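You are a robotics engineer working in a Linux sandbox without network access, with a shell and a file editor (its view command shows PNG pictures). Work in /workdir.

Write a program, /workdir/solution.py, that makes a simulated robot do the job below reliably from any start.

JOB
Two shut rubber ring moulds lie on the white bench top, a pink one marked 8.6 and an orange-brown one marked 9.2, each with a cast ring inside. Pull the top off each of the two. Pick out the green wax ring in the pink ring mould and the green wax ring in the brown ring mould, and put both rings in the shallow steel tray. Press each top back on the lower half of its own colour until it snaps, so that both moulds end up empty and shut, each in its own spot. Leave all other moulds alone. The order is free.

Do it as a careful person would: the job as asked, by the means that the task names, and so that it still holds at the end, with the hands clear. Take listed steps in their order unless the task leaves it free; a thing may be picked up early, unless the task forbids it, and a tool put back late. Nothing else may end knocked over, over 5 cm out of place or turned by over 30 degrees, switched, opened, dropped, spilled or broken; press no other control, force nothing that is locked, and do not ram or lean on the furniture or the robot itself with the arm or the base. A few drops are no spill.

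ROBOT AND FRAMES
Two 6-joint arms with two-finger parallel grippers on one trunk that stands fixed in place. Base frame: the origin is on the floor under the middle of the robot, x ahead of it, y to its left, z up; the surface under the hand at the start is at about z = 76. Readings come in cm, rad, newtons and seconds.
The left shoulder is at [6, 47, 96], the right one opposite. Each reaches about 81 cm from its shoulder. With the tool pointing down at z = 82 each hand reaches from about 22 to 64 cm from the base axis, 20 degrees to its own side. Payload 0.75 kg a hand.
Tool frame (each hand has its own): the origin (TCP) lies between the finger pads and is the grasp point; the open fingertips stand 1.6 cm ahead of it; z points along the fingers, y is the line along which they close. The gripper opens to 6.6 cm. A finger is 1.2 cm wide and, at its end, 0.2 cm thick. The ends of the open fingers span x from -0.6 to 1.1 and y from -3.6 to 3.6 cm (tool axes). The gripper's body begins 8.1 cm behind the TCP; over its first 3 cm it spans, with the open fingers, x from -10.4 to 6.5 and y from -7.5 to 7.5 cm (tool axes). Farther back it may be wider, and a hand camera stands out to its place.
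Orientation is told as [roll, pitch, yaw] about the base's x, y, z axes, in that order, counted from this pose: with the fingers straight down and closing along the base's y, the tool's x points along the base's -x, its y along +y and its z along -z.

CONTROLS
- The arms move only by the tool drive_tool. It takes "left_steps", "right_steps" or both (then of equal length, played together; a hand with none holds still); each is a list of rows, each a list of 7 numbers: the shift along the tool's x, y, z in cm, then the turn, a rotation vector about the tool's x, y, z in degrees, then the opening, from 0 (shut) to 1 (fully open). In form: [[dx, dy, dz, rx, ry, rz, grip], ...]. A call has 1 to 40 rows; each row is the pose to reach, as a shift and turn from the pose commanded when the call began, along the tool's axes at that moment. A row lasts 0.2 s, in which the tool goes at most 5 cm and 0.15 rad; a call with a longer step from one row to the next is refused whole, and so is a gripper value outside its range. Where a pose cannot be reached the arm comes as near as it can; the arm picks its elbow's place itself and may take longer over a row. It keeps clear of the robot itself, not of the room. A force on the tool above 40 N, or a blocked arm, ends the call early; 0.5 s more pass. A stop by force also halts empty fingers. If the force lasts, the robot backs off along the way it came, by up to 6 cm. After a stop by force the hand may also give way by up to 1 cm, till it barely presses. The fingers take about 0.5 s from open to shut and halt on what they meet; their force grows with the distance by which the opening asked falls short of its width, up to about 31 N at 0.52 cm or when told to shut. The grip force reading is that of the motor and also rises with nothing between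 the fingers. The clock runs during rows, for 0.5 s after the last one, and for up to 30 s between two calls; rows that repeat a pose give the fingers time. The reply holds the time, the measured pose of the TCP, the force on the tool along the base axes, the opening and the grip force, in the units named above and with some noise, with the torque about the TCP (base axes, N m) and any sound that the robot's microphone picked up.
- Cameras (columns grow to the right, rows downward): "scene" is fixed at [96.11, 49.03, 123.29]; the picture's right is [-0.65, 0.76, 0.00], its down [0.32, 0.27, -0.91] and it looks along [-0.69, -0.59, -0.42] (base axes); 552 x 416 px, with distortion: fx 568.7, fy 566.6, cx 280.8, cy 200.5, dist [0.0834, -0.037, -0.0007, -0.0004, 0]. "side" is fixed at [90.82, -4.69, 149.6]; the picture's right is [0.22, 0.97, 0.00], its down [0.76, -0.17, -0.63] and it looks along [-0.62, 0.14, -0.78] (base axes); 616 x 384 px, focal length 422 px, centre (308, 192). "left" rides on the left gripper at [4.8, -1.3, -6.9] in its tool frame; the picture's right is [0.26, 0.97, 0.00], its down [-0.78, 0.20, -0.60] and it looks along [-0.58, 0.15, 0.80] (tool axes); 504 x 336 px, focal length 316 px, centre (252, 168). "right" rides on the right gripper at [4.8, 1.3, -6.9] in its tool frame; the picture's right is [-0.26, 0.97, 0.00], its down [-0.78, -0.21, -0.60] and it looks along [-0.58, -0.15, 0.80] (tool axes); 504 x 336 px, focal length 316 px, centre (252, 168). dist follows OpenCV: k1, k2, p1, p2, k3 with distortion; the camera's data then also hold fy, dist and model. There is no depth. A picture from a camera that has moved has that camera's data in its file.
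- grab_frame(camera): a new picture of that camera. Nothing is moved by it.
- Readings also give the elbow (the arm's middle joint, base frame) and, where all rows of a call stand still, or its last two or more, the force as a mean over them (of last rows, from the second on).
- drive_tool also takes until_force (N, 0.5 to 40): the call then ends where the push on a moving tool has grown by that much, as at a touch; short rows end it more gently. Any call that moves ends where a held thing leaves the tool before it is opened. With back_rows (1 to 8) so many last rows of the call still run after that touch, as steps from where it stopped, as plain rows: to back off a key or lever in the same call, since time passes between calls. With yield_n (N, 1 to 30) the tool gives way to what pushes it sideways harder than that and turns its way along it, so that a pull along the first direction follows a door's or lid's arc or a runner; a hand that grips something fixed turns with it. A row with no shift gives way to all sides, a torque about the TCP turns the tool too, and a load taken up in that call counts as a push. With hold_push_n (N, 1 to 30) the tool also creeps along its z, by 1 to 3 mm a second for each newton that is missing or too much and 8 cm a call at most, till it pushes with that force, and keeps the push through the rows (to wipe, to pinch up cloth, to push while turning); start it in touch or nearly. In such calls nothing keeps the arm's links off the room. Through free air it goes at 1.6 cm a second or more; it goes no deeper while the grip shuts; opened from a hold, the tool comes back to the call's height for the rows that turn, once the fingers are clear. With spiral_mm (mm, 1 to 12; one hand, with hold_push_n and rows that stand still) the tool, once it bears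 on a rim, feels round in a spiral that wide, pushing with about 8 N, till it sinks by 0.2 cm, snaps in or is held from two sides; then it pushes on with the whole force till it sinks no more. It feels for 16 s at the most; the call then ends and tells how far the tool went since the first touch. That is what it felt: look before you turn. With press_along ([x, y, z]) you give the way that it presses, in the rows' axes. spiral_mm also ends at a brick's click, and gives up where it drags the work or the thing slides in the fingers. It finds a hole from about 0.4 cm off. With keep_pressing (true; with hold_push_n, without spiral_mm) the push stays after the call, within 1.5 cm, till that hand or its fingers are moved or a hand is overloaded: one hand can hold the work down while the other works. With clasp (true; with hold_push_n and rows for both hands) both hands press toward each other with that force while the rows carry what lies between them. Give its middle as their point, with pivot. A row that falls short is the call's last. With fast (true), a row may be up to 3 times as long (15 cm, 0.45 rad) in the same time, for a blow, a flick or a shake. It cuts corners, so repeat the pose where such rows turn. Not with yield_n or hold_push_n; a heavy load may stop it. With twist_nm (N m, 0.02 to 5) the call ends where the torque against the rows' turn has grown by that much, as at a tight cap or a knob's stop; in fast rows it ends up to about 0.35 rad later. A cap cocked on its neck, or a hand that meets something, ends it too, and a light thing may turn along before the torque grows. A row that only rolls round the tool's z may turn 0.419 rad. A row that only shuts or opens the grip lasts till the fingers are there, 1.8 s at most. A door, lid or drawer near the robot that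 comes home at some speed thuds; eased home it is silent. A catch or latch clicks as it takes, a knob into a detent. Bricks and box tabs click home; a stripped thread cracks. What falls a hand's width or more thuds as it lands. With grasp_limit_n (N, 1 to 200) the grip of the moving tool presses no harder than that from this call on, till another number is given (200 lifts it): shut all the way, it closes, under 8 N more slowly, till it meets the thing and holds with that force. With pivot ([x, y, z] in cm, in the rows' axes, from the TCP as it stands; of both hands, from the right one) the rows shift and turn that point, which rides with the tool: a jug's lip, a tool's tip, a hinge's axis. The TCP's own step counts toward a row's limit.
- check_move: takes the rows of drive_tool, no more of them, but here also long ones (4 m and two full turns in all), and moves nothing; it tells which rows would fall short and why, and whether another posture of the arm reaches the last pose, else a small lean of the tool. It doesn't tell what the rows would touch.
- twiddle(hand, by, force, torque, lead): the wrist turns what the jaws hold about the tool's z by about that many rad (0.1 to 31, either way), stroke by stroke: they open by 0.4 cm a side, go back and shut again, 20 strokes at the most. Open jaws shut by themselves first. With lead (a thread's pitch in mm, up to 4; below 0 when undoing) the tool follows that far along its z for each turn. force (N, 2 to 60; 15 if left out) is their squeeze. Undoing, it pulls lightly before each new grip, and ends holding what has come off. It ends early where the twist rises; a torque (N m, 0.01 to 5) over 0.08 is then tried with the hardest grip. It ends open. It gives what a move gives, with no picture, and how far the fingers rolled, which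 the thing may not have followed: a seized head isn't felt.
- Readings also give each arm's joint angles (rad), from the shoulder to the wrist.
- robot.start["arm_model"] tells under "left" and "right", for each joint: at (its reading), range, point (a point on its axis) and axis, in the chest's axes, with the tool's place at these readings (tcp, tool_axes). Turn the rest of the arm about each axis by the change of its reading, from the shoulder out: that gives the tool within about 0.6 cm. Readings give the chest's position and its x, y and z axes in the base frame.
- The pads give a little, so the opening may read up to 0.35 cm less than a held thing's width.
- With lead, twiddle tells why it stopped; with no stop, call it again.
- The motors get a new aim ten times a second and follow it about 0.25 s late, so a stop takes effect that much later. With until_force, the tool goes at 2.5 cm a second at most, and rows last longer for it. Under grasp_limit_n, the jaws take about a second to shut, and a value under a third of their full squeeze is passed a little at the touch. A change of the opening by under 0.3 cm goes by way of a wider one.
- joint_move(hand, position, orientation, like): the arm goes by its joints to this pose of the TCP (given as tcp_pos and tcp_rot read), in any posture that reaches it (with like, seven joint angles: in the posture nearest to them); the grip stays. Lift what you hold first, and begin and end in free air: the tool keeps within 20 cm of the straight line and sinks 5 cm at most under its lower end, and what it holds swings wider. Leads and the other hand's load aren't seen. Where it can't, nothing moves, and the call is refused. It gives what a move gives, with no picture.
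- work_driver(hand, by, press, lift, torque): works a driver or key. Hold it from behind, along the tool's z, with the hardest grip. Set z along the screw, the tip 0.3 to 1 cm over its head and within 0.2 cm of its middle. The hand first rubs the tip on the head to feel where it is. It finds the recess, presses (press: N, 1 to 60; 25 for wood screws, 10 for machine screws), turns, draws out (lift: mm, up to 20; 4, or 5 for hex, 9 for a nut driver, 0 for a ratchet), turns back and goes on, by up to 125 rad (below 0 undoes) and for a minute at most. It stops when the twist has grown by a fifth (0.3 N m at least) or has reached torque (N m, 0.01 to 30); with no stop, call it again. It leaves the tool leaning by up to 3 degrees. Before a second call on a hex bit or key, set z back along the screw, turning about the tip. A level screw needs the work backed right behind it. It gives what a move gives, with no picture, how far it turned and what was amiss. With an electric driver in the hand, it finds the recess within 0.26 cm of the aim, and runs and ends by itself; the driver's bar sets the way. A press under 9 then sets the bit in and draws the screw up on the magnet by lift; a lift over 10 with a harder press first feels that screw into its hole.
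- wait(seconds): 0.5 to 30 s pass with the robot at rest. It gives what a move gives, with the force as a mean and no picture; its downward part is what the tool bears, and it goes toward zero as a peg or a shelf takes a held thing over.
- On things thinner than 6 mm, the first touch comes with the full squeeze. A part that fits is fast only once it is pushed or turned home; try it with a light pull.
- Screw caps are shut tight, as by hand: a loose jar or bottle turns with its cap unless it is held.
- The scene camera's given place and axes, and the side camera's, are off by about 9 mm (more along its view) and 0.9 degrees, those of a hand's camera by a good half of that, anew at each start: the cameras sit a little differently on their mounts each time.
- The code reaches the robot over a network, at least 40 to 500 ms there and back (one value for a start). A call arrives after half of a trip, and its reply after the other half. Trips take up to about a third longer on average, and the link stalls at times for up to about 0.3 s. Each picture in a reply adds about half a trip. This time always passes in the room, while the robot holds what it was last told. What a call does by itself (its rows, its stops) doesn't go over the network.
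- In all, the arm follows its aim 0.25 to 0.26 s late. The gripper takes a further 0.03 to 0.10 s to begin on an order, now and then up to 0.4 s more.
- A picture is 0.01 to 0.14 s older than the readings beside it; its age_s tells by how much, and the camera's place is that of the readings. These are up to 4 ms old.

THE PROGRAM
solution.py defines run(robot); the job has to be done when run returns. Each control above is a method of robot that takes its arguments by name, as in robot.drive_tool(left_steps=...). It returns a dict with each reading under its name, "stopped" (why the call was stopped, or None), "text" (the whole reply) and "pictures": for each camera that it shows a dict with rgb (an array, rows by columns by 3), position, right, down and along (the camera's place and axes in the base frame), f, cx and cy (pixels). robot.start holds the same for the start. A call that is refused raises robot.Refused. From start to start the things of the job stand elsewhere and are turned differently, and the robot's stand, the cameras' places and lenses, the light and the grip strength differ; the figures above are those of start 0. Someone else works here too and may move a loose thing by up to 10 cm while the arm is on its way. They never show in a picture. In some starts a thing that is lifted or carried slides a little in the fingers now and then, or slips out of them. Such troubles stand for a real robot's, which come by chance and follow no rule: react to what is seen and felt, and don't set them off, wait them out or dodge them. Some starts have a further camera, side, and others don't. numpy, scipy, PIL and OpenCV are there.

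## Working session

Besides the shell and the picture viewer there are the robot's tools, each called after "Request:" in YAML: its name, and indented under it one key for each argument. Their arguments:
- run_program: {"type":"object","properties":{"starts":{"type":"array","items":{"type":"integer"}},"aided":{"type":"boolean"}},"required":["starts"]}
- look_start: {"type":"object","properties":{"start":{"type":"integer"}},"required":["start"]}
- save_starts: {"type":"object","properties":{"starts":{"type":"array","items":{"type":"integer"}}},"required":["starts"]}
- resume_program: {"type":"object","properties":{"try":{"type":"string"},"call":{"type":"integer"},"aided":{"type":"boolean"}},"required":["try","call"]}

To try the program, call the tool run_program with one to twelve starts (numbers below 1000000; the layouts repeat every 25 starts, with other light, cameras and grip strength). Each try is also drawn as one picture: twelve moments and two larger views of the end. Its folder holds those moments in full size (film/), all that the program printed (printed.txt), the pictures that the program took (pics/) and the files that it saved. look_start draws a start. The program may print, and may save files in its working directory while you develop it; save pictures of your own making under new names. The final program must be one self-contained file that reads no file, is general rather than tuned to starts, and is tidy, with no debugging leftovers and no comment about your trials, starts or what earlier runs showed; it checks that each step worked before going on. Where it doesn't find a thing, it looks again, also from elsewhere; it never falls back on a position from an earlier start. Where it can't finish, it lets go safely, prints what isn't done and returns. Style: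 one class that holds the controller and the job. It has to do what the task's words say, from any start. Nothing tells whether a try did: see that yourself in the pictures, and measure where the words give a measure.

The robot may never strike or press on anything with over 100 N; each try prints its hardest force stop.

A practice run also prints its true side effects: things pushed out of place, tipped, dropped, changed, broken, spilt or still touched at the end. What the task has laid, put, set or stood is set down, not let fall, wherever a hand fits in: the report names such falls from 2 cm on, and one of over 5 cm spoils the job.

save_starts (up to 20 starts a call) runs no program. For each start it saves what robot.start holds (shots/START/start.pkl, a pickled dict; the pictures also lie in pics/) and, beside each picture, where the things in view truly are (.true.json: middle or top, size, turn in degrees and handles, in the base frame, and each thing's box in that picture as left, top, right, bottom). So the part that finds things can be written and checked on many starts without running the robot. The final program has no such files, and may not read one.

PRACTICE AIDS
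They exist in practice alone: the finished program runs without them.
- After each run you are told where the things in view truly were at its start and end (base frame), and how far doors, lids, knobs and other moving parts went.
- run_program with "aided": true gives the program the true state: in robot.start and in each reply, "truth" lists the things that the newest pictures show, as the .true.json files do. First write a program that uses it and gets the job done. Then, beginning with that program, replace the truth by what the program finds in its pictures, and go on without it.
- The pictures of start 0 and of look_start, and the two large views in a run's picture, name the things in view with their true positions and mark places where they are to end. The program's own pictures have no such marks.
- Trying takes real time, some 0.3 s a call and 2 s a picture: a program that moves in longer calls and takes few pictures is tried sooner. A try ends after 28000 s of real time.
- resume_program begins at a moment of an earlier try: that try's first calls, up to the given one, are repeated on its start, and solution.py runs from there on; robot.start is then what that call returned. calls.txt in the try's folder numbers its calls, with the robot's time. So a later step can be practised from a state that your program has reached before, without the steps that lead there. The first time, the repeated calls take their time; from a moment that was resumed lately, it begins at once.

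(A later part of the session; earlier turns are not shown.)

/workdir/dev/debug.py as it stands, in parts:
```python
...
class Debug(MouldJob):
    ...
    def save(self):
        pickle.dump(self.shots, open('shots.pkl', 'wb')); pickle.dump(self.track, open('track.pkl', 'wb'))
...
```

Request:
run_program:
  starts: [33320,44422,55524]

```text
start 33320: the program ran to its end; ended at 415 s after 241 calls; force stops 0; side effects: none; picture: runs/030_start33320/film.png
truly, at the start (base frame, cm): ring mould middle [40.0, 14.0, 77.0], turned -90.0 degrees; steel ring tray top [53.7, 1.9, 76.3], turned -81.0 degrees; ring mould middle [40.0, 0.0, 77.0], turned 0.0 degrees; emergency stop middle [50.5, 46.3, 105.7], slid to 0.0 (shut 0.0, open 0.7); mould top middle [40.0, 14.0, 78.5], turned -90.0 degrees; talc tin lid middle [54.5, 20.0, 77.8], turned -90.0 degrees; talc tin middle [54.5, 20.0, 77.1], turned -90.0 degrees; mould top middle [40.0, 0.0, 78.5], turned 0.0 degrees; steel ring tray middle [53.7, 1.9, 76.8], turned -81.0 degrees; scrap wax tub middle [70.0, 21.0, 78.7], turned -95.0 degrees; wax offcut middle [65.2, 9.7, 76.4], turned -50.0 degrees; bench scale tare button middle [53.4, -22.5, 77.9], slid to -0.0 (shut 0.0, open 0.2); wax offcut middle [72.3, 23.3, 76.7], turned 80.0 degrees
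truly, at the end (base frame, cm): ring mould middle [40.0, 14.1, 77.0], turned -90.0 degrees; wax ring middle [54.6, -2.9, 76.7], turned -135.0 degrees; steel ring tray top [53.7, 1.9, 76.3], turned -81.0 degrees; ring mould middle [40.1, 0.1, 77.0], turned 0.0 degrees; wax ring middle [52.0, 4.9, 76.7], turned 48.0 degrees; emergency stop middle [50.5, 46.3, 105.7], slid to 0.0 (shut 0.0, open 0.7); rubber stamp middle [54.0, -34.0, 79.6], turned -84.0 degrees; mould top middle [40.0, 14.1, 78.5], turned -90.0 degrees; bench scale tare button middle [53.4, -22.5, 77.9], slid to -0.0 (shut 0.0, open 0.2); talc tin lid middle [54.5, 20.0, 77.8], turned -90.0 degrees; talc tin middle [54.5, 20.0, 77.1], turned -90.0 degrees; ink pad middle [57.0, -48.0, 76.8], turned -90.0 degrees; bench scale middle [62.0, -17.0, 76.9], turned -90.0 degrees; mould top middle [40.1, 0.1, 78.5], turned 0.0 degrees; batch card middle [69.0, -36.0, 76.0], its own corners [[64.4, -29.7, 76.0], [65.1, -42.7, 76.0], [73.6, -42.3, 76.0], [72.9, -29.3, 76.0]], 100% lying open; talc pouch middle [32.4, 70.4, 77.8]
truly, parts that move: emergency stop slides from 0 (shut) to 7 (open) mm: 0 at the start, 0 to 0 on the way, 0 at the end; bench scale tare button slides from 0 (shut) to 2 (open) mm: -0 at the start, -0 to -0 on the way, -0 at the end; power switch turns from 0 (shut) to 90 (open) degrees: 90 at the start, 90 to 90 on the way, 90 at the end

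start 44422: the program ran to its end; ended at 494 s after 259 calls; force stops 0; side effects: none; picture: runs/030_start44422/film.png
truly, at the start (base frame, cm): ring mould middle [40.0, 14.0, 77.0], turned -90.0 degrees; steel ring tray top [53.0, 4.2, 76.3], turned -92.0 degrees; ring mould middle [40.0, 0.0, 77.0], turned 0.0 degrees; mould top middle [40.0, 0.0, 78.5], turned 0.0 degrees; mould top middle [40.0, 14.0, 78.5], turned -90.0 degrees; steel ring tray middle [53.0, 4.2, 76.8], turned -92.0 degrees; emergency stop middle [50.5, 46.3, 105.7], slid to 0.0 (shut 0.0, open 0.7); bench scale tare button middle [53.4, -22.5, 77.9], slid to -0.0 (shut 0.0, open 0.2); talc tin lid middle [54.5, 20.0, 77.8], turned -90.0 degrees; power switch middle [49.5, 47.2, 96.4], turned to 90.0 degrees (shut 0.0, open 90.0); talc tin middle [54.5, 20.0, 77.1], turned -90.0 degrees
truly, at the end (base frame, cm): ring mould middle [40.0, 14.0, 77.0], turned -90.0 degrees; wax ring middle [53.8, 0.0, 76.7], turned -133.0 degrees; steel ring tray top [53.0, 4.2, 76.3], turned -92.0 degrees; ring mould middle [40.1, -0.1, 77.0], turned 1.0 degrees; wax ring middle [52.6, 7.7, 76.7], turned 51.0 degrees; power switch middle [49.5, 47.2, 96.4], turned to 90.0 degrees (shut 0.0, open 90.0); emergency stop middle [50.5, 46.3, 105.7], slid to 0.0 (shut 0.0, open 0.7); rubber stamp middle [54.0, -34.0, 79.6], turned -84.0 degrees; mould top middle [40.0, 14.0, 78.5], turned -90.0 degrees; bench scale tare button middle [53.4, -22.5, 77.9], slid to -0.0 (shut 0.0, open 0.2); talc tin lid middle [54.5, 20.0, 77.8], turned -90.0 degrees; talc tin middle [54.5, 20.0, 77.1], turned -90.0 degrees; ink pad middle [57.0, -48.0, 76.8], turned -90.0 degrees; bench scale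 middle [62.0, -17.0, 76.9], turned -90.0 degrees; mould top middle [40.1, -0.1, 78.5], turned 0.0 degrees; talc pouch middle [32.4, 70.4, 77.8]
truly, parts that move: emergency stop slides from 0 (shut) to 7 (open) mm: 0 at the start, 0 to 0 on the way, 0 at the end; bench scale tare button slides from 0 (shut) to 2 (open) mm: -0 at the start, -0 to -0 on the way, -0 at the end; power switch turns from 0 (shut) to 90 (open) degrees: 90 at the start, 90 to 90 on the way, 90 at the end; zero key slides from 0 (shut) to 2 (open) mm: -0 at the start, -0 to -0 on the way, -0 at the end; heat key slides from 0 (shut) to 2 (open) mm: -0 at the start, -0 to -0 on the way, -0 at the end
the left arm was stopped: stopped in row 3 (left hand): the held thing left the tool; the commanded pose is now the measured one

start 55524: the program ran to its end; ended at 412 s after 284 calls; force stops 0; side effects: none; picture: runs/030_start55524/film.png
truly, at the start (base frame, cm): ring mould middle [40.0, 14.0, 77.0], turned -90.0 degrees; steel ring tray top [53.9, 2.4, 76.3], turned 79.0 degrees; ring mould middle [40.0, 0.0, 77.0], turned 0.0 degrees; mould top middle [40.0, 14.0, 78.5], turned -90.0 degrees; mould top middle [40.0, 0.0, 78.5], turned 0.0 degrees; talc tin lid middle [54.5, 20.0, 77.8], turned -90.0 degrees; talc tin middle [54.5, 20.0, 77.1], turned -90.0 degrees; steel ring tray middle [53.9, 2.4, 76.8], turned 79.0 degrees; bench scale tare button middle [53.4, -22.5, 77.9], slid to -0.0 (shut 0.0, open 0.2); wax offcut middle [65.2, 9.7, 76.4], turned -50.0 degrees
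truly, at the end (base frame, cm): ring mould middle [40.1, 14.3, 77.0], turned -90.0 degrees; wax ring middle [54.6, 4.8, 76.7], turned -129.0 degrees; steel ring tray top [53.9, 2.4, 76.3], turned 79.0 degrees; ring mould middle [40.0, 0.0, 77.0], turned 0.0 degrees; wax ring middle [53.1, -0.1, 76.7], turned -17.0 degrees; rubber stamp middle [54.0, -34.0, 79.6], turned -84.0 degrees; mould top middle [40.1, 14.3, 78.5], turned -90.0 degrees; bench scale tare button middle [53.4, -22.5, 77.9], slid to -0.0 (shut 0.0, open 0.2); talc tin lid middle [54.5, 20.0, 77.8], turned -90.0 degrees; talc tin middle [54.5, 20.0, 77.1], turned -90.0 degrees; ink pad middle [57.0, -48.0, 76.8], turned -90.0 degrees; bench scale middle [62.0, -17.0, 76.9], turned -90.0 degrees; mould top middle [40.0, 0.0, 78.5], turned 0.0 degrees; batch card middle [69.0, -36.0, 76.0], its own corners [[64.4, -29.7, 76.0], [65.1, -42.7, 76.0], [73.6, -42.3, 76.0], [72.9, -29.3, 76.0]], 100% lying open; talc pouch middle [32.4, 70.4, 77.8]; wax offcut middle [68.1, 22.9, 76.7], turned -80.0 degrees
truly, parts that move: bench scale tare button slides from 0 (shut) to 2 (open) mm: -0 at the start, -0 to -0 on the way, -0 at the end; power switch turns from 0 (shut) to 90 (open) degrees: 90 at the start, 90 to 90 on the way, 90 at the end
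the brown top has not snapped on
```

```bash
cd /workdir; python3 - <<'E'
from PIL import Image, ImageDraw
import glob, os
for s in (243004, 405007):
    fs = sorted(glob.glob(f'runs/029_start{s}/pics/*.png'))[18:]
    w,h,c = 216,144,7
    im = Image.new('RGB',(w*c,h*((len(fs)+c-1)//c)))
    for k,f in enumerate(fs):
        p = Image.open(f).convert('RGB').resize((w,h)); ImageDraw.Draw(p).text((3,3),os.path.basename(f)[:-4],fill='yellow'); im.paste(p,(w*(k%c),h*(k//c)))
    im.save(f'view/slip{s}.png')
E
cmp solution.py dev/solution_v1.py && echo same; grep -n -i -E 'LOG|truth|open\(|pickle|checkpoint|debug|start [0-9]|trial' solution.py; grep -n '#' solution.py; grep -c '^class ' solution.py; tail -22 solution.py
```

```text
same
364:        def misfit(trial):
365:            off = ((project(moved(trial), points) - edge) * normals).sum(1)
366:            return np.r_[off[strength > 12] / 0.4, trial[:3] / 0.7, trial[3:] / 0.006]
382:    mask = cv2.morphologyEx(mask.astype(np.uint8), cv2.MORPH_OPEN, np.ones((3, 3), np.uint8))
430:        return np.r_[0.5 * np.sign(off) * np.sqrt(np.log1p(off ** 2)), change / freedom]
564:        return np.r_[0.3 * np.sign(off) * np.sqrt(np.log1p(off ** 2)), values / spread]
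584:    grey = np.log(cv2.GaussianBlur(view["rgb"].mean(2), (0, 0), 0.6) + 15)
41:# ---------------------------------------------------------------- geometry
253:# ---------------------------------------------------------------- pictures
638:# ---------------------------------------------------------------- controller and job
653:    # ------------------------------------------------------------ moving
747:    # ------------------------------------------------------------ looking
911:    # ------------------------------------------------------------ planning
1036:    # ------------------------------------------------------------ handling
1127:    # ------------------------------------------------------------ the job
1
        self.take_stock(colour)
        if self.ring_state[colour] != "inside":
            self.seek_ring(colour)

    def work(self):
        if self.attempt(self.prepare, tries=3):
            for colour in COLOURS:
                self.finish(colour)
            self.attempt(self.seek_tray, "right")
            for colour in COLOURS:
                self.attempt(self.inspect, colour)
                self.finish(colour)
        self.clear_hands()
        for colour in COLOURS:
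            if colour not in self.delivered():
                print(f"Not done: the ring of the {colour} mould is not in the tray.")
            if colour not in self.fast or self.next_step(colour) == self.secure:
                print(f"Not done: the {colour} mould is not empty, shut and in its spot.")


def run(robot):
    MouldJob(robot).work()
```

View /workdir/view/slip243004.png

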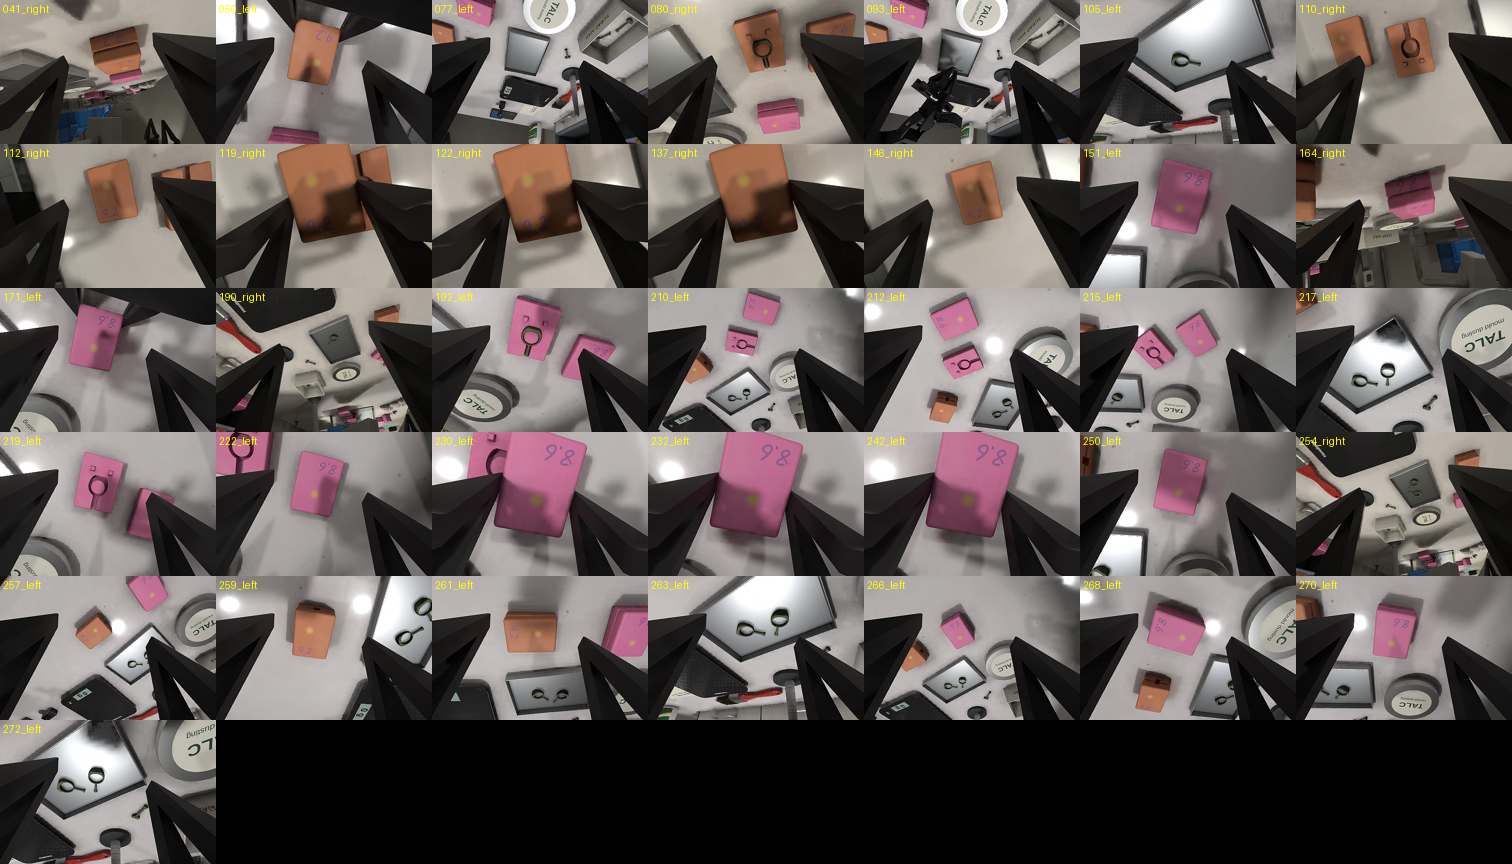

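View /workdir/view/slip405007.png

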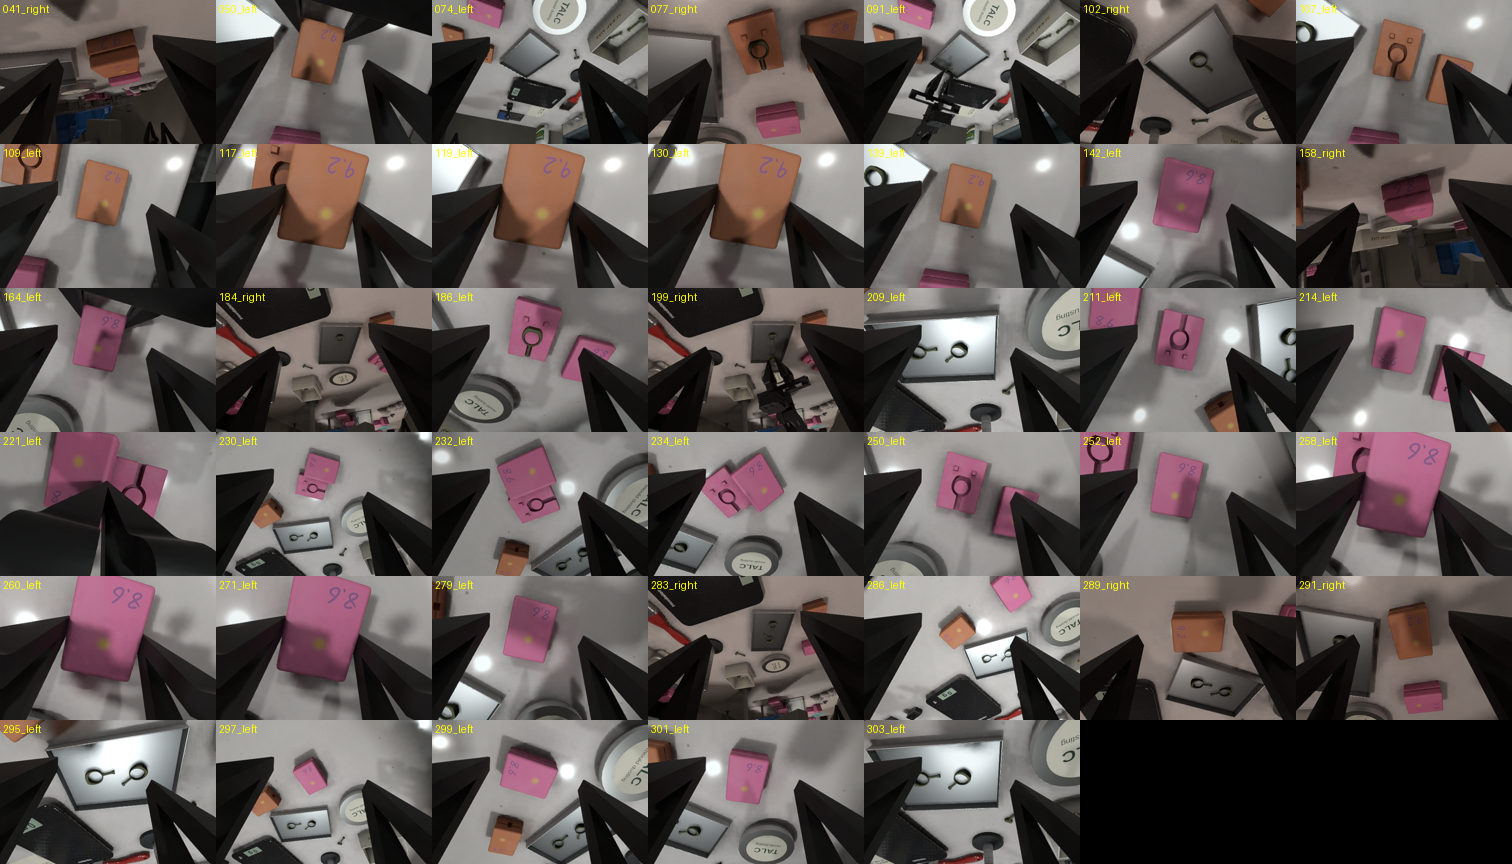

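```bash
cd /workdir; python3 - <<'E'
from PIL import Image, ImageDraw
import glob, os
fs = sorted(glob.glob('runs/030_start44422/pics/*.png'))[18:]
w,h,c = 216,144,7
im = Image.new('RGB',(w*c,h*((len(fs)+c-1)//c)))
for k,f in enumerate(fs):
    p = Image.open(f).convert('RGB').resize((w,h)); ImageDraw.Draw(p).text((3,3),os.path.basename(f)[:-4],fill='yellow'); im.paste(p,(w*(k%c),h*(k//c)))
im.save('view/slip44422.png')
E
grep -H . runs/02[89]_*/printed.txt runs/030_*/printed.txt | cut -c1-170; cmp solution.py runs/030_start55524/solution.py && echo final file is the tested one
```

```text
runs/028_start7503/printed.txt:the pink top has not snapped on
runs/029_start243004/printed.txt:the left arm was stopped: stopped in row 19 (left hand): the held thing left the tool; the commanded pose is now the measured one
runs/029_start405007/printed.txt:the left arm was stopped: stopped in row 1 (left hand): the held thing left the tool; the commanded pose is now the measured one
runs/030_start44422/printed.txt:the left arm was stopped: stopped in row 3 (left hand): the held thing left the tool; the commanded pose is now the measured one
runs/030_start55524/printed.txt:the brown top has not snapped on
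final file is the tested one
```

View /workdir/view/slip44422.png

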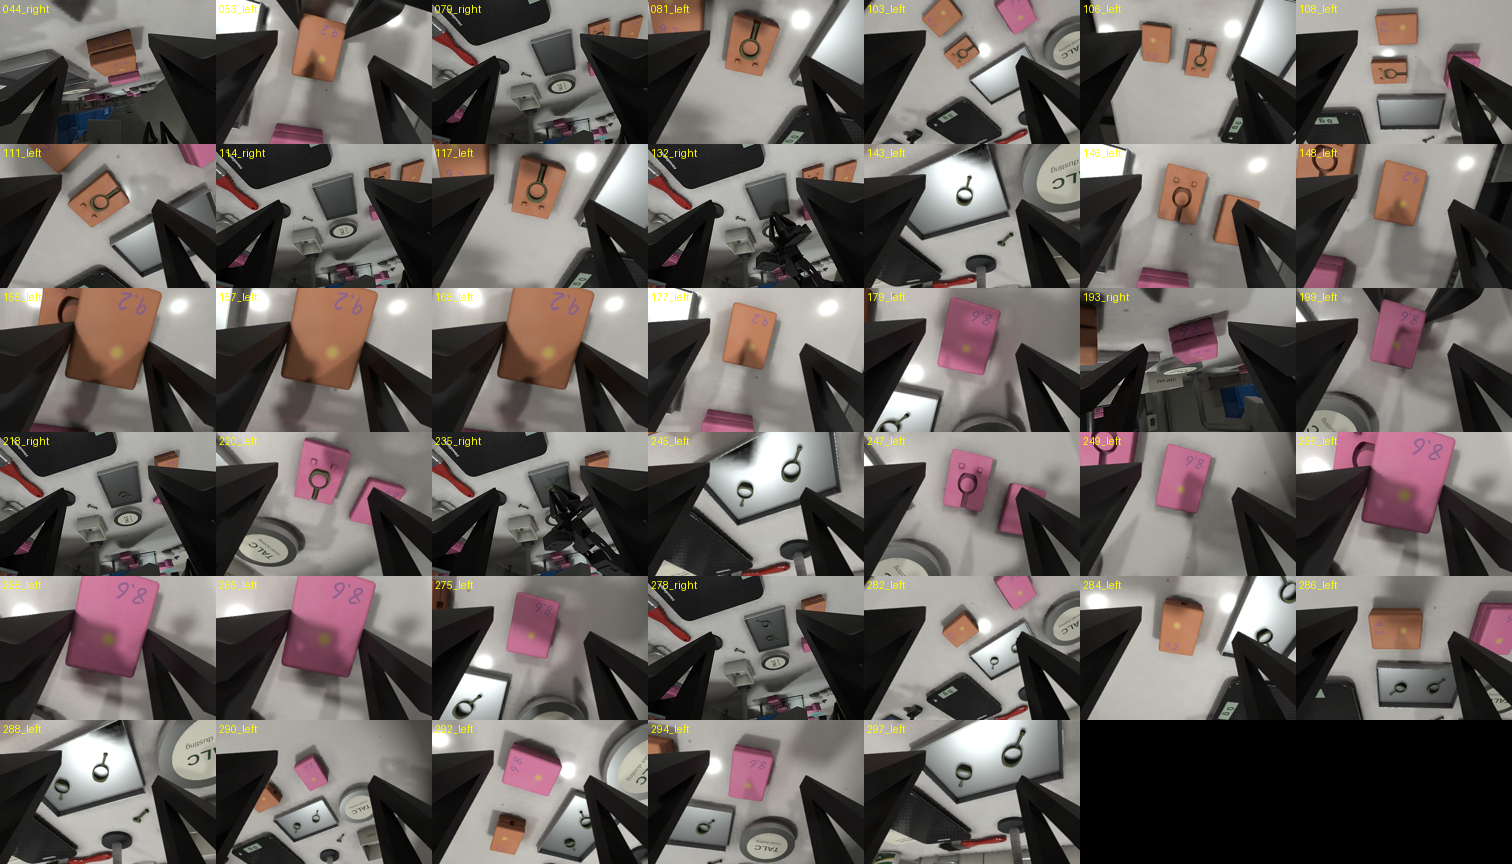

